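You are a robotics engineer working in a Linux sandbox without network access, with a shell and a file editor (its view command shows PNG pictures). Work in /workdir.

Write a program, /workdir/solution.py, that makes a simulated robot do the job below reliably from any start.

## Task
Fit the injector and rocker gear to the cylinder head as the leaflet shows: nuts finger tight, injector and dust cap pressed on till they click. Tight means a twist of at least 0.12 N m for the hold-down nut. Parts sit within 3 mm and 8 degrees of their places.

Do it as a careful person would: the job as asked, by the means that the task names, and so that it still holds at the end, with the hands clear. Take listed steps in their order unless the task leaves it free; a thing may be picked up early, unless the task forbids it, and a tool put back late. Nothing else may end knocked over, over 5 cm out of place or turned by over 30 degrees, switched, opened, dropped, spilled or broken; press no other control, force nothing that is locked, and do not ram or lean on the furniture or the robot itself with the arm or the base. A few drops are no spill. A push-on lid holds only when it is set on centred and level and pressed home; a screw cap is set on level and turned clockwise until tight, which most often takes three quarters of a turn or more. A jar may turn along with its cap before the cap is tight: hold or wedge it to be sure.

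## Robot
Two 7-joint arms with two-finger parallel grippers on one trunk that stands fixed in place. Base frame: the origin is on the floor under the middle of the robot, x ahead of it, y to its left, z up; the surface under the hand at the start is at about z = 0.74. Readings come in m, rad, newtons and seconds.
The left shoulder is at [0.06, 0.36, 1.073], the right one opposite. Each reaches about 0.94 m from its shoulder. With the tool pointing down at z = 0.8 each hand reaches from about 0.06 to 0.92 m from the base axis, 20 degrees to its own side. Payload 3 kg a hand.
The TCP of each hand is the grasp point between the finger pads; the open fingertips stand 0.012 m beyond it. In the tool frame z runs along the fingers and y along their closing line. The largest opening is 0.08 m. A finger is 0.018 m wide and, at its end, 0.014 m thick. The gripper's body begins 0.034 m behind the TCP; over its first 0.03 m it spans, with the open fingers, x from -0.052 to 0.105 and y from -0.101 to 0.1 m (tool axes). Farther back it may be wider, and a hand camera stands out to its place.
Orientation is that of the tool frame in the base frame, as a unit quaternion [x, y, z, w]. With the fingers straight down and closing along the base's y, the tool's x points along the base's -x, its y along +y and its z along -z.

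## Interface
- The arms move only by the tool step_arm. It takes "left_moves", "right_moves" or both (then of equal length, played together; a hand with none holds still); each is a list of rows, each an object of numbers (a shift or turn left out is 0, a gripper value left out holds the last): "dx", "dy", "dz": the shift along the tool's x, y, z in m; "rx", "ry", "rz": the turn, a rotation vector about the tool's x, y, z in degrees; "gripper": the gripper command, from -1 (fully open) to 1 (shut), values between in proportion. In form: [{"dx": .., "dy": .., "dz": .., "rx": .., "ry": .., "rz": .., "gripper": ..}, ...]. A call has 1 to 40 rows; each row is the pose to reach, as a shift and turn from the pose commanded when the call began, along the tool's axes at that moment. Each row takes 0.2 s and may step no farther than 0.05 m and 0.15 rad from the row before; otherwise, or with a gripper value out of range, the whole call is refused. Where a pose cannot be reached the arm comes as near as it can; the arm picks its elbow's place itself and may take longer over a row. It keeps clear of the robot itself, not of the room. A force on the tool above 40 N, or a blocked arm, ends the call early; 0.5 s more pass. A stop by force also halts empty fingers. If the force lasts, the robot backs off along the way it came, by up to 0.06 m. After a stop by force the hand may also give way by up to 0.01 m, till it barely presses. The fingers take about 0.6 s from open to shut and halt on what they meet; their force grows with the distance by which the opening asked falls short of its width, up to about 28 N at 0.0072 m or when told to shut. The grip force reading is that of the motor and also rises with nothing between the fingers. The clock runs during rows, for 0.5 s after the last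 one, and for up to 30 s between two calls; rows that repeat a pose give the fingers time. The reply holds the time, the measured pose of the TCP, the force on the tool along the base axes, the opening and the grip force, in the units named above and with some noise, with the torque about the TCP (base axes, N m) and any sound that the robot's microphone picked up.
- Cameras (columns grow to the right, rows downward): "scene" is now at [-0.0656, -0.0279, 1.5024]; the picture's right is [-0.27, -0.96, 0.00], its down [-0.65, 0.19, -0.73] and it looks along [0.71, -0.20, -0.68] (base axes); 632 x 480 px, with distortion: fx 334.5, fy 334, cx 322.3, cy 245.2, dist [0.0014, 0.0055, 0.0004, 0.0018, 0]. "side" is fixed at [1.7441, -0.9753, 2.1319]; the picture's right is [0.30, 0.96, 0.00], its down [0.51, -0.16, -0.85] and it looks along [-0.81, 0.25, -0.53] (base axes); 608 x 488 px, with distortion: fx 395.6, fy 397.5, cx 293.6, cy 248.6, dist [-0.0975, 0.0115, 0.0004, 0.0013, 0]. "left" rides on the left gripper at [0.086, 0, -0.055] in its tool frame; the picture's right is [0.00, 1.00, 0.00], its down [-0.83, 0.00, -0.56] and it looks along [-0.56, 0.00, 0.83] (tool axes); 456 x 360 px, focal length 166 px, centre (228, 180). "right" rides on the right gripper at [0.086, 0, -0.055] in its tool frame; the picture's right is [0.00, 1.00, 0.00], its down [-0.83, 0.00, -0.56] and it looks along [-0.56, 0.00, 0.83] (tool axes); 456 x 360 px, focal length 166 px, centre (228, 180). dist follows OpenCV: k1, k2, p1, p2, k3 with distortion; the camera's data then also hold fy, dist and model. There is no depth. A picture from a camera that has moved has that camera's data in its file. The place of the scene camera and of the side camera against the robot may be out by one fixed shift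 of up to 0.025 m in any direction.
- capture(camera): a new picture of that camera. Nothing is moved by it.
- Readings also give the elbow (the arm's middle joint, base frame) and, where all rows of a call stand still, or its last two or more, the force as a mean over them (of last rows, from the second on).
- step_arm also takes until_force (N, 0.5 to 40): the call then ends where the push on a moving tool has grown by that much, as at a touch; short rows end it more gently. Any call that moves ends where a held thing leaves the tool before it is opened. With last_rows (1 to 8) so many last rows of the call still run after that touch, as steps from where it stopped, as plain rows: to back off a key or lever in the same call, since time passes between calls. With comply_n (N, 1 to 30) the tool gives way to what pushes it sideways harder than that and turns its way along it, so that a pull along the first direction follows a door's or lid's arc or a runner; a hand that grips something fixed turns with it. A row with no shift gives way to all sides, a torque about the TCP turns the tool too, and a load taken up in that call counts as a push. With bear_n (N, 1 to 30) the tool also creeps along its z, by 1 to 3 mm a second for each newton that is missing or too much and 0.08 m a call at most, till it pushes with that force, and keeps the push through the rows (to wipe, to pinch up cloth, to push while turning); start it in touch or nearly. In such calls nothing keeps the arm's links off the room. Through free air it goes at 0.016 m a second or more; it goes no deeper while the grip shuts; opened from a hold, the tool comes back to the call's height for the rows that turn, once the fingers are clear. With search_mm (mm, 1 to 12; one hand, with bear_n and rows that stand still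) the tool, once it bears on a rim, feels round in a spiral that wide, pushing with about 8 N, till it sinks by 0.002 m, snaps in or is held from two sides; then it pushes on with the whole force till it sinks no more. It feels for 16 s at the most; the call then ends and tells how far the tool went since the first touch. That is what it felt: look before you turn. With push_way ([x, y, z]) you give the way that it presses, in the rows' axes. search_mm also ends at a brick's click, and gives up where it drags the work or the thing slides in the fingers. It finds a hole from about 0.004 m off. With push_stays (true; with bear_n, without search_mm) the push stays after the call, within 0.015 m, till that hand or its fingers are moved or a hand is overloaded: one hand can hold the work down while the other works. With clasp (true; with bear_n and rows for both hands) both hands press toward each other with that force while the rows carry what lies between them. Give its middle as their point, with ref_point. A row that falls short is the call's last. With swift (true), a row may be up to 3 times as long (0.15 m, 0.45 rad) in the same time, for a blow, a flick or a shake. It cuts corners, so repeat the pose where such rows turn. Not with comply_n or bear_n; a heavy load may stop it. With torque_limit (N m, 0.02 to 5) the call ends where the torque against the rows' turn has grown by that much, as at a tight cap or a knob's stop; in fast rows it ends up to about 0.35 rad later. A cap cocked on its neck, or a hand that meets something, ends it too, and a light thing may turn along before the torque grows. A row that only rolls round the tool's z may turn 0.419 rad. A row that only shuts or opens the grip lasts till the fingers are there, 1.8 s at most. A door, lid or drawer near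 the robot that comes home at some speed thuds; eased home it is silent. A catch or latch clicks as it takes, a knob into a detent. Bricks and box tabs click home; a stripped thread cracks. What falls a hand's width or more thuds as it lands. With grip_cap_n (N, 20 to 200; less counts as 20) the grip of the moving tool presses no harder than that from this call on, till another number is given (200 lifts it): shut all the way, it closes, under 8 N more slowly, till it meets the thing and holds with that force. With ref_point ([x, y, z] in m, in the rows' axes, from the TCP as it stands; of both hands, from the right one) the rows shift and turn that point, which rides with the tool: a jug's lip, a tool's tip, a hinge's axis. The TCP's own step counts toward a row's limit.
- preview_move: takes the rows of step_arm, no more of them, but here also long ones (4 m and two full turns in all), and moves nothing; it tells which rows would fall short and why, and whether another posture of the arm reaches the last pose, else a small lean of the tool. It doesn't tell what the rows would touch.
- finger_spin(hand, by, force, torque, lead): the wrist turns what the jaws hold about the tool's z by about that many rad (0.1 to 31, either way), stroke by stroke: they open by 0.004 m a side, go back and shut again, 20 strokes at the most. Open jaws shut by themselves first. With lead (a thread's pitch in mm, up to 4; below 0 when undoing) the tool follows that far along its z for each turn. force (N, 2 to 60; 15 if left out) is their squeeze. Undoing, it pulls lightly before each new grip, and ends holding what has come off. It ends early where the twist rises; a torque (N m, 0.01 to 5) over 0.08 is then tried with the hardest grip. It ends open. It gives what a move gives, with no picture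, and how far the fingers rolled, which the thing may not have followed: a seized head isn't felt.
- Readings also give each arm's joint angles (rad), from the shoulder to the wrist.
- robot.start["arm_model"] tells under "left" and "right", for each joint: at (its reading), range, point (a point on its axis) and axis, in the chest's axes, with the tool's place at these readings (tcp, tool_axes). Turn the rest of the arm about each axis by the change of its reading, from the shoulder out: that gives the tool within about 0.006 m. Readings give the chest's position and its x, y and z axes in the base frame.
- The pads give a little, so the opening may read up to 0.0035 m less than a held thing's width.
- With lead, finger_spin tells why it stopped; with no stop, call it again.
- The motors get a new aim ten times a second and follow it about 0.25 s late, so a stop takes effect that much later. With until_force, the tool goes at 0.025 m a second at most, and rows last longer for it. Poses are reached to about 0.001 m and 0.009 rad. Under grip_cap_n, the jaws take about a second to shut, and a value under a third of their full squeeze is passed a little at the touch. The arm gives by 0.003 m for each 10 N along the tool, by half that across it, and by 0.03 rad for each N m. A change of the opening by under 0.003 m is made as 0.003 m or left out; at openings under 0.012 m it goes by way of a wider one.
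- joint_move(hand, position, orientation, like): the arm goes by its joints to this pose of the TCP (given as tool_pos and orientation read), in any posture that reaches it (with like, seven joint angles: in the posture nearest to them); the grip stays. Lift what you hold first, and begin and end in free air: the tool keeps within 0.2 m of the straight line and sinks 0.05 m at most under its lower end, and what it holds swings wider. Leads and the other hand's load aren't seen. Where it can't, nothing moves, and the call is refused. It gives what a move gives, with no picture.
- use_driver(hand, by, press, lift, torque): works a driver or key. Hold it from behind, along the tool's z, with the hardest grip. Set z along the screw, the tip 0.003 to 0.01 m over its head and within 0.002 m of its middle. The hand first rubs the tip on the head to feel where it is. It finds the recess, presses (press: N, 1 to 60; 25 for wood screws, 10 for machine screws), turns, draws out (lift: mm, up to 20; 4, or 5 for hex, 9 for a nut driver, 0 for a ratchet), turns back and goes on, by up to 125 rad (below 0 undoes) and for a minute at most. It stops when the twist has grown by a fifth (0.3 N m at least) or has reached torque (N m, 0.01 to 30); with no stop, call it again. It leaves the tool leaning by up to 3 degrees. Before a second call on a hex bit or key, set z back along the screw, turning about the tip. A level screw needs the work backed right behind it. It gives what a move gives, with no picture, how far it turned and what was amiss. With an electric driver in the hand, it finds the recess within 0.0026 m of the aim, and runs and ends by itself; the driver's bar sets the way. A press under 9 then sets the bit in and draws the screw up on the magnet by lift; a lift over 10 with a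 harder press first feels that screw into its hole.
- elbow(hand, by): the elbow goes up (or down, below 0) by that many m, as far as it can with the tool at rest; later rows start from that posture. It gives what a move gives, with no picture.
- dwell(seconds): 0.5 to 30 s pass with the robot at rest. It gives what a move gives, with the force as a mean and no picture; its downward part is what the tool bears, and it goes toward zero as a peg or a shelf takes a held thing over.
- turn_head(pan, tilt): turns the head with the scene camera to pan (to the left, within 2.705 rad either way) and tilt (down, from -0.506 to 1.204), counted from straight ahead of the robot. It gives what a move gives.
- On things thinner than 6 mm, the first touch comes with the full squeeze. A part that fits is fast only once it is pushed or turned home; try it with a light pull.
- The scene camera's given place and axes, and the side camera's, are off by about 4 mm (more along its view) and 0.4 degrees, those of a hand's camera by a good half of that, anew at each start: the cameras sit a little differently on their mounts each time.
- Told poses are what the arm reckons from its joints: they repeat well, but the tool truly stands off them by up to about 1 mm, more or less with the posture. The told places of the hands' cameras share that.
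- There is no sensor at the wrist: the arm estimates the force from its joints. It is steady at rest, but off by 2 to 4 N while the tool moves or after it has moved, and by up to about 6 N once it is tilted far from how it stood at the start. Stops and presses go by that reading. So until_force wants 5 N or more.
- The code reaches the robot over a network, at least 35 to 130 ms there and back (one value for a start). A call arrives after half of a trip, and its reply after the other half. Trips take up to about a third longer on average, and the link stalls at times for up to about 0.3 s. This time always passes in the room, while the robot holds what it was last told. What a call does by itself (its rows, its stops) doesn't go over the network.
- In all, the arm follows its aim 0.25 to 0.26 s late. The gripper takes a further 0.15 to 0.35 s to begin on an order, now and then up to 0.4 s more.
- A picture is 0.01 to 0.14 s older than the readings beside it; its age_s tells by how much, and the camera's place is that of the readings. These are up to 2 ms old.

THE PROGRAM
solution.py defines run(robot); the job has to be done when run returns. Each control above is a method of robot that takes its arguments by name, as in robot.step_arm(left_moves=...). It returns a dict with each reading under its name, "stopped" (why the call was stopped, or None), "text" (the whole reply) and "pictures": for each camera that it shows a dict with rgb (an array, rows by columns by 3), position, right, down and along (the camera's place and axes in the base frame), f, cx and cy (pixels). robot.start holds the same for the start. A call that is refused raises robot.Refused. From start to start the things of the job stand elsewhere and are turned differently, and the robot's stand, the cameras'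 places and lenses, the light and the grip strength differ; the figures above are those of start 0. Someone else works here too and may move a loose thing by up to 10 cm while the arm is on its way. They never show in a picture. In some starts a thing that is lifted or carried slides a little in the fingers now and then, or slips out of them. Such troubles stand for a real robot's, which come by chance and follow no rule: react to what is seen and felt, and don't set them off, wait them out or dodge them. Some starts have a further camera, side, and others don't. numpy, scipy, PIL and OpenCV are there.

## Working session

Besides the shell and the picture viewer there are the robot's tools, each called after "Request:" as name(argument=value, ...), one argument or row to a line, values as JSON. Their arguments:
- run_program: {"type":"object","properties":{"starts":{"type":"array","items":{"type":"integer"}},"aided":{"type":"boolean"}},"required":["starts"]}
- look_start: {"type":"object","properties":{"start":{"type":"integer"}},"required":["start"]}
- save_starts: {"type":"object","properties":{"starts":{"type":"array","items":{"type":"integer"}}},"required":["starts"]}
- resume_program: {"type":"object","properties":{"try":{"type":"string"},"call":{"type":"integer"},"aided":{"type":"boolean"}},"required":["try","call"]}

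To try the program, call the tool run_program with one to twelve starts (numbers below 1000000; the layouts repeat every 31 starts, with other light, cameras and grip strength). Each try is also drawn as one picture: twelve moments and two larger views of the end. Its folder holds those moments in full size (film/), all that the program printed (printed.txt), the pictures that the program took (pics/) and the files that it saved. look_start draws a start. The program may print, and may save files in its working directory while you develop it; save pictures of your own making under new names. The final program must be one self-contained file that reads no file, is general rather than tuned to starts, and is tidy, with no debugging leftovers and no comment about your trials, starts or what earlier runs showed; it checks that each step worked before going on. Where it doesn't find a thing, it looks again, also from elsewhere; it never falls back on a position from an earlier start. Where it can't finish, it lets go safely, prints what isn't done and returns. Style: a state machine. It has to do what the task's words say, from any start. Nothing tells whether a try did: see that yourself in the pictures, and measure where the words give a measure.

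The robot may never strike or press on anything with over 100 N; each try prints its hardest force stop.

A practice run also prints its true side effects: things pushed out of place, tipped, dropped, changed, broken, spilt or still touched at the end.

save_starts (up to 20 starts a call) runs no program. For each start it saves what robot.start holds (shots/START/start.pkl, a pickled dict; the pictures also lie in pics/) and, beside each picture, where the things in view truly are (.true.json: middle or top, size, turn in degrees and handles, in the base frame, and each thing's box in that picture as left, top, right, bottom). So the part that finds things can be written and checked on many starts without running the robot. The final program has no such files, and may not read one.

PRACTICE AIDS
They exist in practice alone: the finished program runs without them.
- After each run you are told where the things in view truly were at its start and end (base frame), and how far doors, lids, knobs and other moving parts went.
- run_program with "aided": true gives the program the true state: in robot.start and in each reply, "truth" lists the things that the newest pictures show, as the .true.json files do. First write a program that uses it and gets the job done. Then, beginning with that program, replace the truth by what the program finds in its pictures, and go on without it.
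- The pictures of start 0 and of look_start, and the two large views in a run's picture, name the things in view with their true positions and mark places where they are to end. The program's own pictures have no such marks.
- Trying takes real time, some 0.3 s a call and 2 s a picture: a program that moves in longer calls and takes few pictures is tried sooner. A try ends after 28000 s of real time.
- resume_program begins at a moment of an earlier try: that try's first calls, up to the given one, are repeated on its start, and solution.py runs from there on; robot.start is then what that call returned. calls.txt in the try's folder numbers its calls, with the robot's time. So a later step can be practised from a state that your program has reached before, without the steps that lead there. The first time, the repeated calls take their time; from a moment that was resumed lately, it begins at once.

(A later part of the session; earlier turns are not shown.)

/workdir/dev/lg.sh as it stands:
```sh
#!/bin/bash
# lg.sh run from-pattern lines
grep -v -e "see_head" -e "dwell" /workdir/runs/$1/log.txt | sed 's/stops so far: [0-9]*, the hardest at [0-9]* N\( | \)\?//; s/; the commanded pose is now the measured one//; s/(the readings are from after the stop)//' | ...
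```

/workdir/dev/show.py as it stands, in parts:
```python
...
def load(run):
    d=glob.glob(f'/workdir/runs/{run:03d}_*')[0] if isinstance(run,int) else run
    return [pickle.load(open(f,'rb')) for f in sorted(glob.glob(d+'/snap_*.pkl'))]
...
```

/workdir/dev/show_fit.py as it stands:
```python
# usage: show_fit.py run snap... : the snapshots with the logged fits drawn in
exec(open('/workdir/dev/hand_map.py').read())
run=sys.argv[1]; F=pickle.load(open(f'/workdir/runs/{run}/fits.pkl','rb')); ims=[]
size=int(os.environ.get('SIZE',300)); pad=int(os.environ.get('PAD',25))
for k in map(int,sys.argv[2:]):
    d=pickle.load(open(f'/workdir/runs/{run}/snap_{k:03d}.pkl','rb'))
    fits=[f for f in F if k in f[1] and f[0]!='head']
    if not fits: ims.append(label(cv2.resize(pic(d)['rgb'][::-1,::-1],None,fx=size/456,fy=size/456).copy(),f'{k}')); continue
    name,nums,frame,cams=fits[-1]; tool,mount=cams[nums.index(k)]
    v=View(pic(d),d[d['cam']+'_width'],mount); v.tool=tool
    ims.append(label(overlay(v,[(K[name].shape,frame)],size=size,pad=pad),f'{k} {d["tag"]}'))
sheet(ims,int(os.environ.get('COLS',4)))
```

View /workdir/view/a.png

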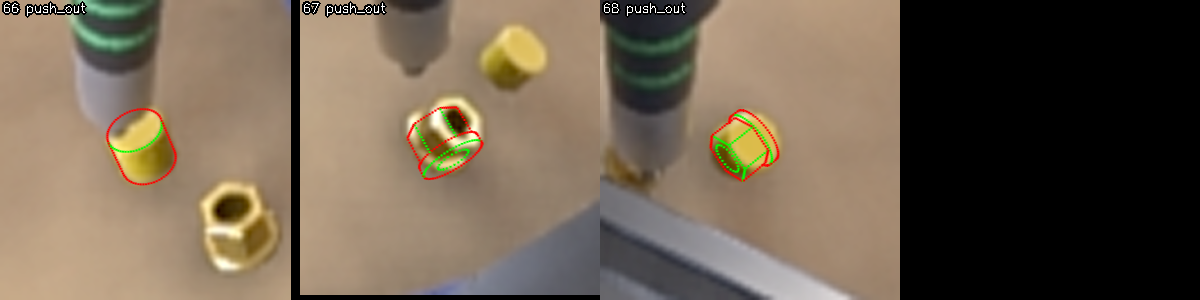

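```bash
cd /workdir && grep -E "^== (choose|inspect|push_out|set_down|find_again|survey)|EXC" runs/022_start107/log.txt | cut -c1-170 | sed -n 1,60p; dev/lg.sh 022_start107 "== choose .short rocker" 70 250
```

```text
== survey [injector] #0 t=0 cpu=1 mb=103 pic 0
== survey [injector] #149 t=284 cpu=77 mb=221 pic 44
== survey [injector] #189 t=344 cpu=84 mb=221 pic 56
== choose [injector] #238 t=414 cpu=93 mb=221 pic 70
== inspect [injector] #238 t=414 cpu=138 mb=228 pic 70 plan right cost 0.0 pitch 0 x 0 depth 3.2 open 31 seat True lean 0
== push_out [injector] #251 t=458 cpu=138 mb=228 pic 73
== choose [clamp] #321 t=559 cpu=160 mb=232 pic 86
== inspect [clamp] #321 t=559 cpu=162 mb=232 pic 86 plan right cost 2.4 pitch 0 x -35 depth 3.2 open 29 seat True lean 0
== choose [clamp nut] #349 t=592 cpu=163 mb=232 pic 92
== inspect [clamp nut] #349 t=592 cpu=164 mb=232 pic 92 plan right cost 0.3 pitch 0 x 0 depth 3.2 open 27 seat True lean 0
== choose [left bridge] #388 t=775 cpu=165 mb=232 pic 98
== inspect [left bridge] #388 t=775 cpu=166 mb=232 pic 98 plan right cost 1.5 pitch -4 x -20 depth 3.2 open 27 seat True lean 4
== choose [right bridge] #420 t=809 cpu=167 mb=232 pic 104
== inspect [right bridge] #420 t=809 cpu=178 mb=232 pic 104 plan right cost 14.8 pitch -24 x 0 depth -1.0 open 80 seat False lean 24
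== set_down [right bridge] #434 t=836 cpu=178 mb=232 pic 107
== find_again [right bridge] #441 t=847 cpu=178 mb=232 pic 108
== choose [right bridge] #448 t=856 cpu=180 mb=232 pic 110
== inspect [right bridge] #448 t=856 cpu=180 mb=232 pic 110 plan right cost 1.4 pitch 4 x 20 depth 3.2 open 27 seat True lean 4
== choose [pedestal] #475 t=887 cpu=181 mb=232 pic 116
  EXC Setback('no pedestal can be gripped where it lies')
== choose [pedestal] #475 t=887 cpu=183 mb=232 pic 116
== survey [pedestal] #475 t=887 cpu=183 mb=232 pic 116
== choose [pedestal] #514 t=944 cpu=188 mb=232 pic 128
== inspect [pedestal] #514 t=944 cpu=188 mb=232 pic 128 plan right cost 0.5 pitch 0 x 0 depth 3.2 open 45 seat True lean 0
== choose [long rocker] #544 t=980 cpu=190 mb=232 pic 134
== inspect [long rocker] #544 t=980 cpu=192 mb=232 pic 134 plan right cost 5.2 pitch 0 x -25 depth 3.2 open 29 seat True lean 11
== choose [short rocker] #576 t=1019 cpu=194 mb=232 pic 140
== inspect [short rocker] #576 t=1019 cpu=202 mb=232 pic 140 plan right cost 9.6 pitch -24 x 25 depth 3.2 open 29 seat True lean 26
  EXC Setback('the right arm did not get there (stopped in row 4 (right hand): the held thing left the tool; the commanded pose is now the measured one)')
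== find_again [short rocker] #592 t=1047 cpu=203 mb=232 pic 143
== choose [short rocker] #598 t=1056 cpu=210 mb=232 pic 145
== inspect [short rocker] #598 t=1056 cpu=213 mb=232 pic 145 plan right cost 31.8 pitch 155 x 0 depth -1.0 open 35 seat False lean 27
  EXC Setback('the fingers met something on their way to the short rocker')
== find_again [short rocker] #607 t=1077 cpu=214 mb=232 pic 147
== choose [short rocker] #613 t=1086 cpu=221 mb=232 pic 149
== inspect [short rocker] #613 t=1086 cpu=225 mb=232 pic 149 plan right cost 33.3 pitch -135 x 0 depth 1.2 open 35 seat False lean 46
== set_down [short rocker] #630 t=1119 cpu=226 mb=232 pic 152
== find_again [short rocker] #638 t=1134 cpu=226 mb=232 pic 153
  EXC Setback('the right arm did not get there (it fell short)')
== choose [short rocker] #640 t=1137 cpu=226 mb=232 pic 153
== survey [short rocker] #640 t=1137 cpu=226 mb=232 pic 153
  EXC Setback('the right arm did not get there (it fell short)')
== choose [short rocker] #642 t=1139 cpu=226 mb=232 pic 153
== survey [short rocker] #642 t=1139 cpu=226 mb=232 pic 153
  EXC Setback('the right arm did not get there (it fell short)')
== choose [short rocker] #644 t=1140 cpu=226 mb=232 pic 153
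== survey [short rocker] #644 t=1140 cpu=226 mb=232 pic 153
  EXC Setback('the right arm did not get there (it fell short)')
== choose [short rocker] #646 t=1142 cpu=226 mb=232 pic 153
== survey [short rocker] #646 t=1142 cpu=226 mb=232 pic 153
  EXC Setback('the right arm did not get there (it fell short)')
== choose [short rocker] #648 t=1143 cpu=226 mb=232 pic 153
== survey [short rocker] #648 t=1143 cpu=226 mb=232 pic 153
  EXC Setback('the right arm did not get there (it fell short)')
== choose [short rocker] #650 t=1145 cpu=226 mb=232 pic 153
== survey [short rocker] #650 t=1145 cpu=226 mb=232 pic 153
  EXC Setback('the right arm did not get there (it fell short)')
== choose [short rocker] #652 t=1147 cpu=227 mb=232 pic 153
== survey [short rocker] #652 t=1147 cpu=227 mb=232 pic 153
  EXC Setback('the right arm did not get there (it fell short)')
== choose [short rocker] #576 t=1019 cpu=194 mb=232 pic 140
== inspect [short rocker] #576 t=1019 cpu=202 mb=232 pic 140 plan right cost 9.6 pitch -24 x 25 depth 3.2 open 29 seat True lean 26
  follow d=0.7 short rocker v[140, 141] sup 0.49 moved [-0.  -0.1 -0.1][0. 0. 0.] at [ 474.1 -350.4  739.9] lean 0 err [-0.3 -1.3 -0.1] true tilt 0 yaw 166.0
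== pick [short rocker] #582 t=1036 cpu=202 mb=232 pic 142
  #585 t=1040 step_a r n=9 {'until_force': 12} pos=[ 466.4 -377.3  762.7] F=[0.2, 1.1, 1.7] w=29.8 g=0.1  
  #586 t=1041 step_a r n=1  pos=[ 466.  -377.5  762.7] F=[-0.2, 0.6, 1.4] w=14.8 g=34.6  
  see_held short rocker v[142] sup 0.41  change [-0.3  0.7 -0.1][ 0.1 -0.8  0.2] err [-0.  -0.1 -3.3] true tilt 10 yaw 161.0
== align [short rocker] #589 t=1043 cpu=203 mb=232 pic 143
  #590 t=1045 step_a r n=20  pos=[ 493.5 -373.8  827.6] F=[-1.0, 0.3, -0.6] w=0.0 g=26.0  stopped in row 4 (right hand): the held thing left the tool
  EXC Setback('the right arm did not get there (stopped in row 4 (right hand): the held thing left the tool)')
== recover [short rocker] #590 t=1045 cpu=203 mb=232 pic 143
  #591 t=1046 step_a r n=1  pos=[ 493.4 -373.9  827.8] F=[-0.7, -0.2, -0.2] w=23.0 g=0.1  
== find_again [short rocker] #592 t=1047 cpu=203 mb=232 pic 143
  recognise short rocker v[143, 144] sup 0.60 moved [ 0.1 -0.2  0.2][ 0.9 -1.4 -0.5] at [ 512.7 -392.1  767.8] lean 177 err [-0.3 -1.4 -1. ] true tilt 177 yaw 2.0
== choose [short rocker] #598 t=1056 cpu=210 mb=232 pic 145
== inspect [short rocker] #598 t=1056 cpu=213 mb=232 pic 145 plan right cost 31.8 pitch 155 x 0 depth -1.0 open 35 seat False lean 27
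  follow d=0.4 short rocker v[145, 146] sup 0.50 moved [ 0.4 -0.1  0.2][ 0.5 -1.4 -0.5] at [ 512.6 -391.7  767.9] lean 176 err [-0.4 -1.2 -0.9] true tilt 177 yaw 2.0
== pick [short rocker] #604 t=1073 cpu=214 mb=232 pic 147
  #607 t=1077 step_a r n=7 {'until_force': 12} pos=[ 494.7 -392.3  773.2] F=[0.4, -0.9, 1.0] w=34.8 g=0.1  
  EXC Setback('the fingers met something on their way to the short rocker')
== find_again [short rocker] #607 t=1077 cpu=214 mb=232 pic 147
  recognise short rocker v[147, 148] sup 0.57 moved [ 0.1 -0.  -0.3][ 1.5 -0.9 -0.2] at [ 513.1 -391.9  767.1] lean 177 err [-0.2 -1.1 -1.5] true tilt 177 yaw 2.0
== choose [short rocker] #613 t=1086 cpu=221 mb=232 pic 149
== inspect [short rocker] #613 t=1086 cpu=225 mb=232 pic 149 plan right cost 33.3 pitch -135 x 0 depth 1.2 open 35 seat False lean 46
  follow d=2.3 short rocker v[149, 150] sup 0.58 moved [-0.   0.   1.1][ 1.3 -0.8 -0.1] at [ 513.2 -390.2  768.6] lean 177 err [-0.1  0.6 -0.1] true tilt 177 yaw 2.0
== pick [short rocker] #622 t=1110 cpu=225 mb=232 pic 151
  #626 t=1115 step_a r n=8 {'until_force': 12} pos=[ 494.2 -390.8  765.2] F=[0.6, -0.1, 0.5] w=34.8 g=0.0  
  #627 t=1116 step_a r n=1  pos=[ 494.2 -390.7  765.3] F=[0.1, 0.2, 0.6] w=23.8 g=34.0  
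  see_held short rocker v[151] sup 0.62  change [-0.  -0.3  0.5][-1.  -0.5  0.2] err [-0.6  0.5  0. ] true tilt 177 yaw 2.0
== set_down [short rocker] #630 t=1119 cpu=226 mb=232 pic 152
  see_held short rocker v[152] sup 0.68  change [-0.3 -0.1  0.1][-0.6  0.2 -0. ] err [-0.4  0.3 -0.9] true tilt 108 yaw -179.0
  #636 t=1132 step_a r n=3 {'until_force': 9} pos=[ 439.4 -695.3  778.9] F=[0.4, -0.6, -0.8] w=23.8 g=33.9  
  #637 t=1133 step_a r n=1  pos=[ 438.9 -695.1  779. ] F=[0.2, -1.8, 1.1] w=31.8 g=0.0  
== find_again [short rocker] #638 t=1134 cpu=226 mb=232 pic 153
  EXC Setback('the right arm did not get there (it fell short)')
== recover [short rocker] #640 t=1137 cpu=226 mb=232 pic 153
== choose [short rocker] #640 t=1137 cpu=226 mb=232 pic 153
== survey [short rocker] #640 t=1137 cpu=226 mb=232 pic 153
  EXC Setback('the right arm did not get there (it fell short)')
== recover [short rocker] #642 t=1139 cpu=226 mb=232 pic 153
== choose [short rocker] #642 t=1139 cpu=226 mb=232 pic 153
== survey [short rocker] #642 t=1139 cpu=226 mb=232 pic 153
  EXC Setback('the right arm did not get there (it fell short)')
== recover [short rocker] #644 t=1140 cpu=226 mb=232 pic 153
== choose [short rocker] #644 t=1140 cpu=226 mb=232 pic 153
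== survey [short rocker] #644 t=1140 cpu=226 mb=232 pic 153
  EXC Setback('the right arm did not get there (it fell short)')
== recover [short rocker] #646 t=1142 cpu=226 mb=232 pic 153
== choose [short rocker] #646 t=1142 cpu=226 mb=232 pic 153
== survey [short rocker] #646 t=1142 cpu=226 mb=232 pic 153
  EXC Setback('the right arm did not get there (it fell short)')
== recover [short rocker] #648 t=1143 cpu=226 mb=232 pic 153
== choose [short rocker] #648 t=1143 cpu=226 mb=232 pic 153
== survey [short rocker] #648 t=1143 cpu=226 mb=232 pic 153
  EXC Setback('the right arm did not get there (it fell short)')
== recover [short rocker] #650 t=1145 cpu=226 mb=232 pic 153
== choose [short rocker] #650 t=1145 cpu=226 mb=232 pic 153
== survey [short rocker] #650 t=1145 cpu=226 mb=232 pic 153
  EXC Setback('the right arm did not get there (it fell short)')
== recover [short rocker] #652 t=1147 cpu=227 mb=232 pic 153
== choose [short rocker] #652 t=1147 cpu=227 mb=232 pic 153
== survey [short rocker] #652 t=1147 cpu=227 mb=232 pic 153
  EXC Setback('the right arm did not get there (it fell short)')
== recover [short rocker] #654 t=1148 cpu=227 mb=232 pic 153
== choose [short rocker] #654 t=1148 cpu=227 mb=232 pic 153
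== survey [short rocker] #654 t=1148 cpu=227 mb=232 pic 153
  EXC Setback('the right arm did not get there (it fell short)')
== recover [short rocker] #656 t=1150 cpu=227 mb=232 pic 153
== choose [short rocker] #656 t=1150 cpu=227 mb=232 pic 153
== survey [short rocker] #656 t=1150 cpu=227 mb=232 pic 153
  EXC Setback('the right arm did not get there (it fell short)')
```

View /workdir/runs/022_start107/film.png

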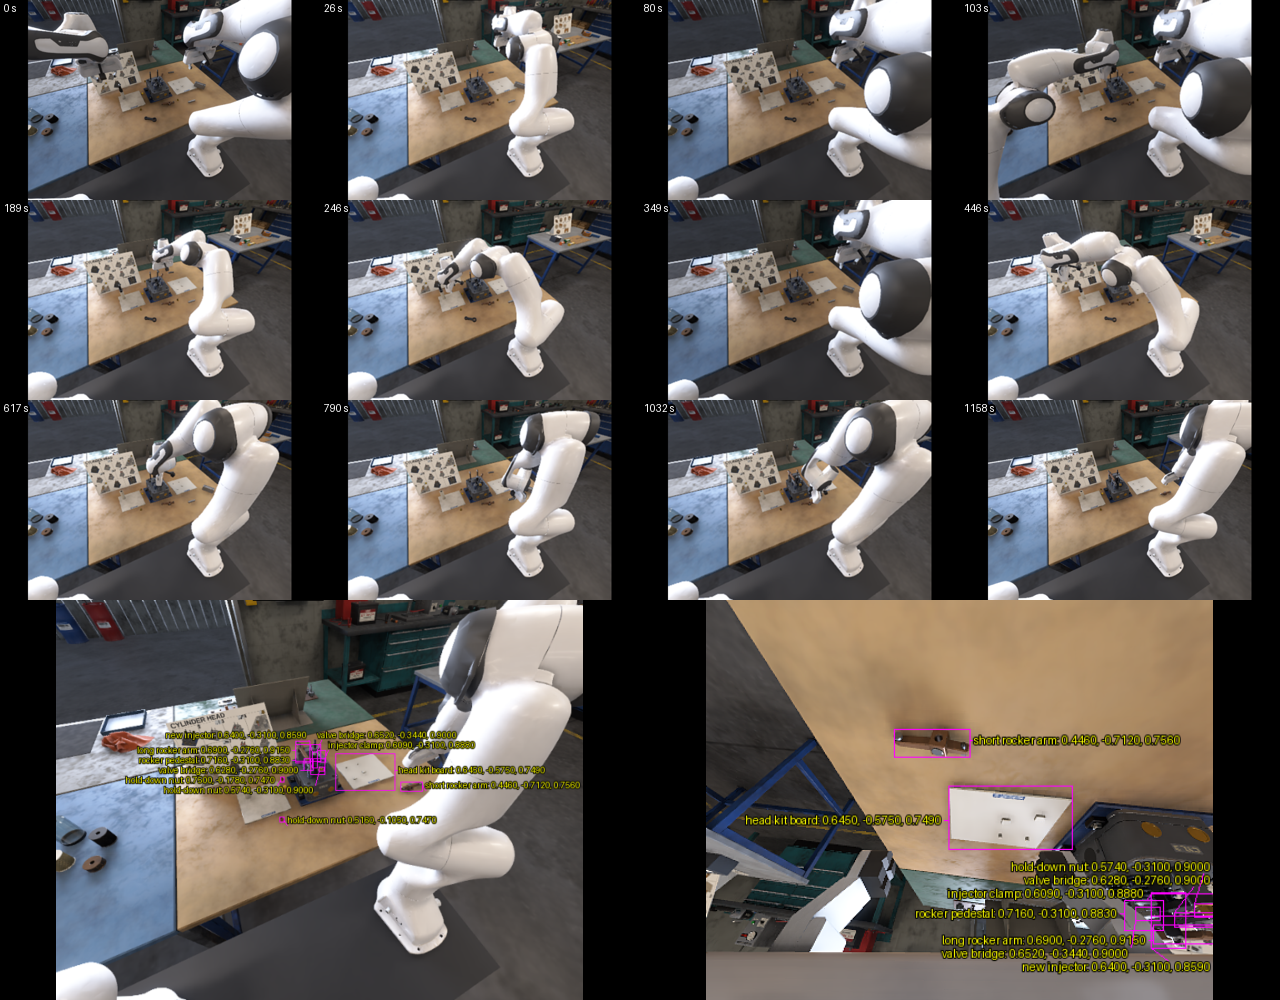

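```bash
cd /workdir && grep -E "#(62[89]|63[0-9]|64[0-4]) " runs/022_start107/all.txt | cut -c1-260; python3 -c "
import pickle
d=pickle.load(open('shots/14/start.pkl','rb'))
for j in d['arm_model']['right']['joints'] if 'joints' in d['arm_model']['right'] else d['arm_model']['right']: print(j if not isinstance(j,dict) else j['range'])
"; tail -5 runs/022_start107/calls.txt | cut -c1-600
```

```text
    #628 t=1117.6 r n=3 last=[21.5, 1.4, -20.9, 0.0, -0.0, -0.0, 0] pos=[ 492.8 -390.8  793.9] F=[-0.3, 1.3, -3.1] w=23.8 q=[-1.88, 1.449, 1.077, 2.679, -2.777, 0.827, -1.929]
== set_down [short rocker] #630 t=1119 cpu=226 mb=232 pic 152
    #631 t=1123.7 r n=20 last=[-27.9, 181.5, -27.9, -11.0, -9.0, 109.2, 0] pos=[ 460.1 -573.9  801.8] F=[0.2, 0.5, -2.1] w=23.8 q=[-2.243, 1.431, 1.148, 2.553, -2.149, 0.679, -0.778]
    #632 elbow right sw=36
    #633 t=1129.0 r n=13 last=[123.2, -12.7, -5.4, -5.3, 6.8, 73.0, 0] pos=[ 438.5 -695.1  794.2] F=[0.5, 1.6, -2.0] w=23.8 q=[-1.084, 0.623, 0.058, 2.121, -1.97, -0.382, 0.986]
  #636 t=1132 step_a r n=3 {'until_force': 9} pos=[ 439.4 -695.3  778.9] F=[0.4, -0.6, -0.8] w=23.8 g=33.9  
  #637 t=1133 step_a r n=1  pos=[ 438.9 -695.1  779. ] F=[0.2, -1.8, 1.1] w=31.8 g=0.0  
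    #638 t=1134.3 r n=3 last=[-13.0, 0.0, -27.8, -0.0, -0.0, -0.0, 0] pos=[ 438.4 -695.6  809.9] F=[0.5, -0.2, -1.1] w=31.8 q=[-0.993, 0.586, -0.03, 2.107, -2.021, -0.433, 1.091]
== find_again [short rocker] #638 t=1134 cpu=226 mb=232 pic 153
    #639 t=1136.2 r n=6 last=[15.6, -14.8, -31.9, -0.3, 25.1, 0.5, -1.0] pos=[ 421.7 -703.1  825.9] F=[0.3, -0.2, 0.8] w=80.0 q=[-0.834, 0.611, -0.03, 1.852, -2.852, -0.567, 2.049]
    #640 t=1137.0 r n=2 last=[9.1, -6.9, -8.9, -0.5, 10.9, 0.0, 0] pos=[ 421.2 -702.3  825.8] F=[-0.8, 0.9, 1.1] w=80.0 q=[-0.826, 0.614, -0.037, 1.847, -2.855, -0.576, 2.056]
== recover [short rocker] #640 t=1137 cpu=226 mb=232 pic 153
== choose [short rocker] #640 t=1137 cpu=226 mb=232 pic 153
== survey [short rocker] #640 t=1137 cpu=226 mb=232 pic 153
    #641 t=1137.8 r n=11 last=[3.2, 181.0, -320.8, -0.2, 10.4, 0.0, 0] pos=[ 420.3 -701.1  836. ] F=[-0.7, 0.0, 0.7] w=80.0 q=[-0.813, 0.585, -0.045, 1.866, -2.855, -0.576, 2.058]
    #642 t=1138.6 r n=8 last=[3.0, 176.2, -312.7, -0.9, 10.6, 0.1, 0] pos=[ 414.8 -688.5  853.2] F=[-0.2, 0.6, 0.2] w=80.0 q=[-0.791, 0.511, -0.059, 1.934, -2.855, -0.565, 2.066]
== recover [short rocker] #642 t=1139 cpu=226 mb=232 pic 153
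== choose [short rocker] #642 t=1139 cpu=226 mb=232 pic 153
== survey [short rocker] #642 t=1139 cpu=226 mb=232 pic 153
    #643 t=1139.4 r n=11 last=[-1.2, 160.3, -296.5, -1.6, 10.9, 0.1, 0] pos=[ 414.1 -687.7  863.8] F=[-0.6, 0.1, -0.6] w=80.0 q=[-0.789, 0.485, -0.063, 1.946, -2.85, -0.574, 2.061]
    #644 t=1140.2 r n=8 last=[-2.5, 159.3, -286.3, -1.7, 11.4, 0.2, 0] pos=[ 411.2 -682.   870.7] F=[-1.2, 0.0, -0.9] w=80.0 q=[-0.768, 0.456, -0.077, 1.974, -2.861, -0.572, 2.077]
== recover [short rocker] #644 t=1140 cpu=226 mb=232 pic 153
== choose [short rocker] #644 t=1140 cpu=226 mb=232 pic 153
== survey [short rocker] #644 t=1140 cpu=226 mb=232 pic 153
at
range
point
axis
slides
tcp
tool_axes
662 1154.6 s step_arm
663 1155.4 s step_arm
664 1156.2 s step_arm
665 1157.0 s step_arm
666 1157.7 s step_arm
```

```bash
cd /workdir && dev/lg.sh 022_start119 "== choose .right bridge" 12 250; dev/lg.sh 022_start120 "== choose .right bridge" 60 220
```

```text
== choose [right bridge] #354 t=786 cpu=144 mb=258 pic 88
== inspect [right bridge] #354 t=786 cpu=161 mb=258 pic 88 plan right cost 22.5 pitch 35 x 20 depth -1.0 open 80 seat False lean 35
  EXC Setback('the right arm has no place to look from')
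== recover [right bridge] #354 t=786 cpu=161 mb=258 pic 88
== choose [right bridge] #354 t=786 cpu=161 mb=258 pic 88
== inspect [right bridge] #354 t=786 cpu=180 mb=258 pic 88 plan right cost 22.7 pitch 35 x 10 depth -1.0 open 80 seat False lean 35
  EXC Setback('the right arm has no place to look from')
== recover [right bridge] #354 t=786 cpu=180 mb=258 pic 88
== choose [right bridge] #354 t=786 cpu=180 mb=258 pic 88
== inspect [right bridge] #354 t=786 cpu=198 mb=258 pic 88 plan right cost 26.5 pitch 35 x 20 depth -1.0 open 80 seat False lean 35
  EXC Setback('the right arm has no place to look from')
== recover [right bridge] #354 t=786 cpu=198 mb=258 pic 88
== choose [right bridge] #354 t=786 cpu=198 mb=258 pic 88
== choose [right bridge] #302 t=629 cpu=97 mb=223 pic 76
== inspect [right bridge] #302 t=629 cpu=101 mb=223 pic 76 plan right cost 7.0 pitch -12 x -20 depth 3.2 open 27 seat True lean 12
  follow d=0.3 bridge v[76, 77] sup 0.49 moved [ 0.1  0.  -0.1][ 0. -0.  0.] at [ 885.3 -184.4  739.9] lean 0 err [ 0.3 -0.4  0. ] true tilt 0 yaw 114.0
== pick [right bridge] #308 t=640 cpu=102 mb=223 pic 78
  #312 t=644 step_a r n=6 {'until_force': 12} pos=[ 865.2 -192.8  756.1] F=[1.2, -0.6, -0.6] w=27.3 g=0.0  
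  #313 t=645 step_a r n=1  pos=[ 865.5 -193.3  755.1] F=[1.5, -2.1, -1.1] w=14.9 g=22.5  
  see_held bridge v[78] sup 0.38  change [1.3 0.4 0.7][-0.  -0.8  0.1] err [ 1.4 -0.4  0.2] true tilt 0 yaw 114.0
== align [right bridge] #316 t=647 cpu=102 mb=223 pic 79
  see_held bridge v[79] sup 0.44  change [0.3 0.2 0.1][-0.   0.   0.1] err [-1.1 -0.1 -0.7] true tilt 1 yaw -90.0
  see_held bridge v[80] sup 0.35 SLID change [-0.1 -0.2 -2.7][ 0.2  0.5 -0.1] err [-1.5 -0.1 -2.3] true tilt 1 yaw -90.0
  see_held bridge v[81] sup 0.43 SLID change [-0.2 -0.4  1.4][ 0.5 -1.1 -0.9] err [-1.1  0.2 -1.3] true tilt 1 yaw -90.0
  see_held bridge v[82] sup 0.31  change [-0.1 -0.4 -0.2][-0.   0.6  0.2] err [-1.2  0.4 -0.9] true tilt 2 yaw -89.0
== insert [right bridge] #338 t=669 cpu=102 mb=223 pic 83 held [-18.9  -0.9  21.4][   1.4 -168.7    0.9]
  #339 t=670 step_a r n=3 {'until_force': 9} pos=[725.7   4.7 912.5] F=[2.3, -1.5, 4.7] w=14.9 g=21.8 h=1.8 
== release [right bridge] #339 t=670 cpu=102 mb=223 pic 83
  #340 t=672 step_a r n=1  pos=[725.8   3.8 912.7] F=[1.8, -3.1, -0.1] w=21.3 g=1.0  
  #341 t=673 step_a r n=3  pos=[725.7   4.6 941. ] F=[1.1, -0.9, -2.3] w=20.8 g=0.0  heard: thud
== check [right bridge] #342 t=674 cpu=102 mb=223 pic 83
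  EXC Setback('the right bridge is not on the head')
== find_again [right bridge] #344 t=675 cpu=103 mb=223 pic 84
  recognise nothing at [702.9   5.4 851.3]
== survey [right bridge] #350 t=683 cpu=104 mb=223 pic 86
== find_parts [right bridge] #383 t=730 cpu=105 mb=223 pic 96
  recognise bridge v[96, 97] sup 0.69 moved [-0.  -0.1  0.1][ 1.1 -0.4  0.1] at [705.3 -92.6 754.3] lean 179 err [ 0.3 -0.5  0.2] true tilt 180 yaw 83.0
== choose [right bridge] #390 t=740 cpu=107 mb=223 pic 98
  EXC Setback('no bridge can be gripped where it lies')
== recover [right bridge] #390 t=740 cpu=111 mb=223 pic 98
== choose [right bridge] #390 t=740 cpu=111 mb=223 pic 98
== survey [right bridge] #390 t=740 cpu=111 mb=223 pic 98
== find_parts [right bridge] #422 t=786 cpu=111 mb=223 pic 108
  recognise bridge v[108, 109] sup 0.71 moved [ 0.  -0.1  0.4][ 1.2 -0.4  0.1] at [705.4 -92.8 754.6] lean 179 err [ 0.4 -0.6  0.5] true tilt 180 yaw 83.0
== choose [right bridge] #430 t=797 cpu=114 mb=223 pic 110
  EXC Setback('no bridge can be gripped where it lies')
== recover [right bridge] #430 t=797 cpu=117 mb=223 pic 110
== choose [right bridge] #430 t=797 cpu=117 mb=223 pic 110
== survey [right bridge] #430 t=797 cpu=117 mb=223 pic 110
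== find_parts [right bridge] #464 t=846 cpu=117 mb=223 pic 120
  recognise bridge v[120, 121] sup 0.69 moved [ 0.  -0.1  0.2][ 1.3 -0.4  0. ] at [705.3 -92.7 754.4] lean 179 err [ 0.4 -0.5  0.3] true tilt 180 yaw 83.0
== choose [right bridge] #471 t=856 cpu=120 mb=223 pic 122
  EXC Setback('no bridge can be gripped where it lies')
== give_up [right bridge] #471 t=856 cpu=123 mb=223 pic 122
== finish [right bridge] #471 t=856 cpu=123 mb=223 pic 122
```

```bash
cd /workdir && for r in 94 95 110 111; do echo "--- $r"; grep -v see_head runs/022_start$r/log.txt | grep -B7 -A9 "EXC.*left the tool" | grep -E "inspect|see_held|left the tool$|left the tool;|recognise|follow" | grep -v EXC | sed 's/; the commanded pose is now the measured one//' | cut -c1-190; done; python3 dev/show_fit.py 022_start120 79 80 81 82 83
```

```text
--- 94
== inspect [clamp] #219 t=403 cpu=116 mb=272 pic 58 plan right cost 1.1 pitch 0 x -35 depth 3.2 open 29 seat True lean 0
  follow d=0.9 clamp v[58, 59] sup 0.70 moved [1.6 1.2 0.3][ 0.  0. -0.] at [456.4  61.1 740.3] lean 0 err [-0.1  0.5 -0.1] true tilt 0 yaw 37.0
  #231 t=424 step_a r n=3  pos=[477.1  32.9 785.8] F=[-0.4, 2.2, -0.6] w=0.0 g=16.6  stopped in row 3 (right hand): the held thing left the tool
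  recognise clamp v[60, 61] sup 0.71 moved [1.7 1.1 0.4][-0.  -0.   0.1] at [457.6  63.5 740.3] lean 0 err [-0.1  0.4  0. ] true tilt 0 yaw 32.0
== inspect [clamp] #239 t=433 cpu=118 mb=272 pic 62 plan left cost 1.3 pitch 4 x -35 depth 3.2 open 29 seat True lean 4
  follow d=0.7 clamp v[62, 63] sup 0.61 moved [1.7 1.  0.6][-0. -0.  0.] at [457.7  62.8 740.6] lean 0 err [-0.1 -0.3  0.3] true tilt 0 yaw 32.0
  follow d=0.3 nut v[110, 111] sup 0.47 moved [0.  0.  0.2][-0.  -0.   0.8] at [811.1 137.7 740.2] lean 0 err [ 1.1 -0.3 -0.5] true tilt 0 yaw 160.0
  see_held nut v[112] sup 0.63  change [ 0.1 -0.   0.1][-0.  -0.2  0.1] err [ 1.1 -0.3 -0.2] true tilt 0 yaw 159.0
  #518 t=1154 step_a l n=16  pos=[484.3 -16.5 820.9] F=[-0.1, -1.0, -0.4] w=0.0 g=18.8  stopped in row 14 (left hand): the held thing left the tool
  recognise nothing at [484.6 -17.  746.3]
  recognise nut v[125, 126] sup 0.61 moved [ 0.   0.  -0.2][ 0.  -0.  -1.7] at [521.9   0.9 739.8] lean 0 err [-0.1 -0.1 -0.9] true tilt 0 yaw 99.0
== inspect [right rocker nut] #567 t=1218 cpu=145 mb=272 pic 127 plan right cost 0.6 pitch 0 x 0 depth 3.2 open 27 seat True lean 0
--- 95
  follow d=0.3 nut v[130, 131] sup 0.40 moved [ 0.1 -0.   0.2][ 0. -0. -1.] at [815.6 187.6 740.2] lean 0 err [-0.4 -0.4 -0.5] true tilt 0 yaw -163.0
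  see_held nut v[132] sup 0.48  change [ 0.5 -0.6  0.1][-0.  0. -0.] err [ 0.1 -1.1  0.3] true tilt 0 yaw -163.0
  #582 t=1048 step_a l n=15  pos=[539.6  18.6 824. ] F=[0.5, 1.0, -1.4] w=0.0 g=24.1  heard: thud | stopped in row 11 (left hand): the held thing left the tool
  recognise nothing at [540.1  17.3 746.3]
  recognise nut v[145, 146] sup 0.54 moved [0.4 0.4 0.3][-0.3 -0.3  4.7] at [558.8  50.6 750.4] lean 102 err [-0.2 -0.1  0.1] true tilt 103 yaw -49.0
== inspect [left rocker nut] #631 t=1115 cpu=199 mb=266 pic 147 plan left cost 12.5 pitch -4 x 0 depth 3.2 open 80 seat False lean 4
--- 110
== inspect [clamp] #198 t=364 cpu=103 mb=229 pic 56 plan right cost 2.5 pitch 0 x -35 depth 1.2 open 23 seat True lean 16
  follow d=0.3 clamp v[56, 57] sup 0.50 moved [-0.  -0.  -0.2][ 0.4  0.  -0. ] at [571.2  21.9 744.6] lean 15 err [-0.9 -0.3 -0.7] true tilt 17 yaw -16.0
  #210 t=381 step_a r n=3  pos=[556.6 -10.7 791.2] F=[-0.4, -1.2, -1.1] w=0.0 g=28.2  stopped in row 3 (right hand): the held thing left the tool
  recognise clamp v[58, 59] sup 0.55 moved [-1.9  0.4 -0.4][-0.2  0.3 -0. ] at [568.6  21.6 744.1] lean 15 err [-1.2 -0.2 -0.9] true tilt 16 yaw -12.0
== inspect [clamp] #218 t=390 cpu=106 mb=229 pic 60 plan right cost 3.3 pitch -4 x -35 depth 1.2 open 29 seat True lean 15
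  follow d=0.7 clamp v[60, 61] sup 0.55 moved [ 0. -0.  0.][0.2 0.6 0. ] at [568.9  21.3 744.6] lean 15 err [-1.  -0.5 -0.5] true tilt 16 yaw -12.0
--- 111
  follow d=0.9 bridge v[94, 95] sup 0.64 moved [-1.3 -1.5 -0.1][-0. -0. -0.] at [ 722.2 -341.3  739.9] lean 0 err [ 0.2  0.7 -0. ] true tilt 0 yaw 48.0
  see_held bridge v[96] sup 0.57  change [0.4 0.3 0.1][ 0.  -0.3 -0.1] err [ 0.5  0.6 -0.4] true tilt 0 yaw 47.0
  #375 t=822 step_a r n=13  pos=[ 713.8 -284.2  875.4] F=[-0.6, 0.3, 3.1] w=0.0 g=22.0  stopped in row 4 (right hand): the held thing left the tool
  recognise bridge v[97, 98] sup 0.55 moved [-0.3 -0.4 -0.3][ 0.  -0.  -0.3] at [ 722.5 -316.   739.7] lean 0 err [-0.5 -0.  -0.2] true tilt 0 yaw 52.0
== inspect [left bridge] #383 t=834 cpu=107 mb=220 pic 99 plan right cost 1.9 pitch -4 x -10 depth 3.2 open 27 seat True lean 4
  follow d=0.6 bridge v[99, 100] sup 0.64 moved [-1.3 -1.5 -0.2][-0. -0. -0.] at [ 723.1 -315.9  739.8] lean 0 err [ 0.1  0.1 -0.1] true tilt 0 yaw 52.0
  follow d=0.6 bridge v[105, 106] sup 0.46 moved [ 0.   0.1 -0.1][ 0.   0.  -0.1] at [ 867.1 -356.7  747.8] lean 0 err [ 0.1  0.3 -0.1] true tilt 0 yaw -147.0
  see_held bridge v[107] sup 0.61  change [-0.2  0.4 -0.3][ 0.  -0.4 -0. ] err [-0.5  0.3 -0.5] true tilt 0 yaw -147.0
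  #426 t=891 step_a r n=20  pos=[ 842.7 -309.   818.8] F=[-0.6, 0.8, 0.3] w=0.0 g=21.6  stopped in row 4 (right hand): the held thing left the tool
  recognise bridge v[108, 109] sup 0.59 moved [ 0.  -0.  -0.2][ 0.   0.  -0.2] at [ 858.4 -346.4  747.7] lean 0 err [-0.6 -0.4 -0.2] true tilt 0 yaw -151.0
== inspect [right bridge] #434 t=902 cpu=114 mb=220 pic 110 plan right cost 3.7 pitch 0 x 20 depth 1.2 open 27 seat True lean 0
  follow d=0.4 bridge v[110, 111] sup 0.49 moved [ 0. -0.  0.][-0.  0. -0.] at [ 858.6 -346.5  747.9] lean 0 err [-0.4 -0.5  0. ] true tilt 0 yaw -151.0
```

View /workdir/view/a.png

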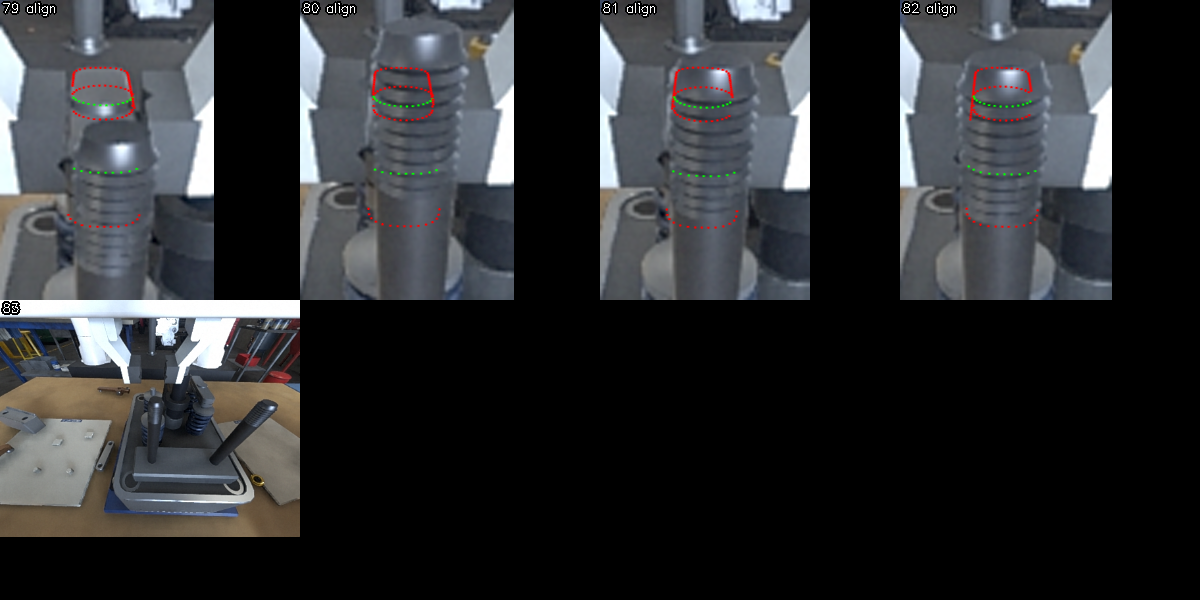

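```bash
cd /workdir && cat src/30_vision.py
```

```text
# ---------------------------------------------------------------- pictures and edge fitting

CAMERA_PITCH = 34.18 * DEG
CAMERA_MOUNT = pose((0.0857, 0, -0.0547), np.array([
    [0, -np.cos(CAMERA_PITCH), -np.sin(CAMERA_PITCH)],
    [1, 0, 0],
    [0, -np.sin(CAMERA_PITCH), np.cos(CAMERA_PITCH)]]))
LAST_FREE_ROW = 306


def finger_solids(opening):
    """The two fingers in the tool frame."""
    solids = []
    for side in (1, -1):
        inner = opening / MM / 2
        for outline in ([(0, -6.5), (15, -6.5), (13, 12), (0, 12)],
                        [(6, -6), (15, -42), (28, -42), (28, -26), (15, 0)]):
            outline = np.array(outline, float) + (inner, 0)
            solids.append(Solid((outline * (side, 1))[::side], -9.5, 9.5, ALONG_X))
    return solids


class View:
    """One picture of a hand camera, with the pose that the tool had."""

    def __init__(self, picture, opening, mount):
        axes = Rotation.from_matrix(np.array([picture[k] for k in ("right", "down", "along")]).T)
        self.tool = pose(picture["position"], axes.as_matrix()) @ inverse(CAMERA_MOUNT)
        self.mount = mount
        self.rgb = np.asarray(picture["rgb"], np.uint8)
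        self.smooth = cv2.GaussianBlur(self.rgb.astype(np.float32), (0, 0), 0.6)
        self.focal = picture["f"]
        self.centre = np.array([picture["cx"], picture["cy"]]) - 0.5
        self.fingers = finger_solids(opening)

    @property
    def camera(self):
        return self.tool @ self.mount

    def pixels(self, points):
        """Where points, given in the camera's frame, fall in the picture."""
        return points[..., :2] / np.maximum(points[..., 2:], 1e-3) * self.focal + self.centre

    def project(self, points):
        return self.pixels(carry(inverse(self.camera), points))

    def rays(self, pixels):
        flat = (np.atleast_2d(pixels) - self.centre) / self.focal
        return unit(np.c_[flat, np.ones(len(flat))] @ self.camera[:3, :3].T)

    def sample(self, pixels):
        return cv2.remap(self.smooth, pixels.astype(np.float32), None, cv2.INTER_LINEAR, None, cv2.BORDER_REPLICATE)

    def free_pixels(self, bodies=()):
        """Marks the pixels that show neither the hand nor one of the bodies."""
        free = np.zeros(self.rgb.shape[:2], np.uint8)
        free[1:LAST_FREE_ROW, 1:-1] = 1
        corners = [carry(self.tool, finger.corners) for finger in self.fingers]
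        corners += [carry(frame, solid.corners) for shape, frame in bodies for solid in shape.solids]
        for points in corners:
            local = carry(inverse(self.camera), points)
            if local[:, 2].max() > 0.02:
                outline = np.clip(self.pixels(local), -20000, 20000).round().astype(np.int32)
                cv2.fillConvexPoly(free, cv2.convexHull(outline), 0)
        return cv2.erode(free, np.ones((5, 5)))

    def shows(self, points, others=(), skin=1.0 * MM):
        """Which points are in the picture, behind neither the fingers nor the other bodies."""
        local = carry(inverse(self.camera), points)
        pixels = self.pixels(local)
        free = ((local[:, 2] > 0.02) & (pixels > 4).all(1)
                & (pixels < (self.rgb.shape[1] - 5, LAST_FREE_ROW)).all(1))
        in_tool = carry(inverse(self.tool), points)
        for finger in self.fingers:
            free[free] = ~finger.hides(self.mount[:3, 3], in_tool[free], skin)
        for shape, frame in others:
            back = inverse(frame)
            free[free] = ~shape.hides(carry(back, self.camera[:3, 3]), carry(back, points[free]), skin / 2)
        return free


class Edges:
    """The model's visible edge points in one view, each matched to a step in the picture."""

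    def __init__(self, view, shape, frame, reach, others=()):
        shown, outline = shape.seen_from(carry(inverse(frame), view.camera[:3, 3]))
        free = view.shows(carry(frame, shape.points[shown]), others)
        self.view, self.index, self.outline = view, shown[free], outline[free]
        self.points = shape.points[self.index]
        self.count = len(self.index)
        if not self.count:
            return
        to_camera = inverse(view.camera) @ frame
        self.at = view.pixels(carry(to_camera, self.points))
        run = view.pixels(carry(to_camera, self.points + 1e-4 * shape.tangents[self.index])) - self.at
        self.size = np.minimum(np.linalg.norm(run, axis=1) * shape.lengths[self.index] / 1e-4, 3.0)
        self.normal = unit(run)[:, ::-1] * (1, -1)
        self.search(unit(run), reach)

    def search(self, tangent, reach):
        offsets = np.arange(-reach - 1.5, reach + 1.6, 0.5)
        line = self.at[:, None] + offsets[:, None] * self.normal[:, None]
        profile = sum(self.view.sample(line + k * tangent[:, None]) for k in (-0.8, 0, 0.8)) / 3
        level = (profile[:, 2:] + profile[:, :-2]).mean(2) / 2
        steps = np.linalg.norm(profile[:, 2:] - profile[:, :-2], axis=2) / np.sqrt((level + 30) / 130)
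        middle, offsets = steps[:, 1:-1], offsets[2:-2]
        peaks = (middle >= steps[:, :-2]) & (middle > steps[:, 2:])
        merit = np.where(peaks, middle / (middle + 25), 0) * np.exp(-0.5 * (offsets / (0.7 * reach)) ** 2)
        best, rows = merit.argmax(1), np.arange(self.count)
        before, peak, after = (steps[rows, best + k] for k in range(3))
        self.offset = offsets[best] + 0.25 * (after - before) / np.maximum(2 * peak - before - after, 1e-6)
        self.strength = np.where(peaks[rows, best], peak ** 2 / (peak ** 2 + 12.0 ** 2), 0)
        self.offset = np.where(self.strength > 0, self.offset, 0)
        self.found = self.at + self.offset[:, None] * self.normal

    def misses(self, to_camera):
        return ((self.view.pixels(carry(to_camera, self.points)) - self.found) * self.normal).sum(1)

    def slopes(self, to_camera, pivot):
        """How the misses grow as the body moves in a frame that is given in the camera's."""
        points = carry(to_camera, self.points)
        depthwise = -(self.normal * points[:, :2]).sum(1) / points[:, 2]
        push = np.c_[self.normal, depthwise] * (self.view.focal / points[:, 2:]) @ pivot[:3, :3]
        return np.c_[push, np.cross(carry(inverse(pivot), points), push)]

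    def weights(self, misses, scale):
        return self.size * self.strength / (1 + (misses / scale) ** 2) ** 2


class Fit:
    """Moves a shape until its edges lie on those in the pictures.

    The spread tells how far it may shift and turn in the pivot's axes. With mount_spread, the
    mount of the camera that took the views is fitted as well."""

    def __init__(self, shape, frame, views, spread, reaches, others=(), pivot=None, mount_spread=None):
        self.shape, self.views, self.others = shape, views, tuple(others)
        self.pivot = pose(carry(frame, shape.middle)) if pivot is None else pivot
        self.start, self.motion = inverse(self.pivot) @ frame, np.eye(4)
        self.spread = np.r_[spread, () if mount_spread is None else mount_spread]
        for reach in reaches:
            self.matches = self.match(reach)
            for _ in range(3):
                self.improve(max(0.7, reach / 2.5))

    @property
    def frame(self):
        return self.pivot @ self.motion @ self.start

    def match(self, reach):
        matches = [Edges(view, self.shape, self.frame, reach, self.others) for view in self.views]
        return [edges for edges in matches if edges.count]

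    def improve(self, scale):
        with_mount = len(self.spread) > 6
        state = np.r_[self.motion[:3, 3], turn_of(self.motion)]
        if with_mount:
            mount = self.views[0].mount
            state = np.r_[state, mount[:3, 3] - CAMERA_MOUNT[:3, 3], turn_of(mount @ inverse(CAMERA_MOUNT))]
        firmness, pull = np.diag(self.spread ** -2.0), state / self.spread ** 2
        for edges in self.matches:
            back = inverse(edges.view.camera)
            to_camera = back @ self.frame
            misses = edges.misses(to_camera)
            slopes = edges.slopes(to_camera, back @ self.pivot @ pose(self.motion[:3, 3]))
            if with_mount:
                slopes = np.c_[slopes, -edges.slopes(to_camera, pose(turn=mount[:3, :3].T))]
            weights = 0.5 * edges.weights(misses, scale)
            firmness += slopes.T @ (slopes * weights[:, None])
            pull += slopes.T @ (weights * misses)
        step = -np.linalg.solve(firmness, pull)
        self.motion = nudged(self.motion, step[:6])
        if with_mount:
            mount[:] = nudged(mount, step[6:])

    def tallies(self):
        """For each view, the length of the edges that should show and of those that do."""
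        tallies = []
        for edges in self.match(1.5):
            size = edges.size * np.where(edges.outline, 1.0, 0.7)
            tallies.append((size.sum(), (size * edges.strength * np.exp(-(edges.offset / 0.9) ** 2)).sum()))
        return np.array(tallies).reshape(-1, 2)

    @property
    def support(self):
        expected, found = self.tallies.sum(0)
        return found / (expected + 10)

    @property
    def merit(self):
        """The length of the edges that show, less a share of all those that should."""
        return self.tallies.sum(0) @ (-0.3, 1)
```

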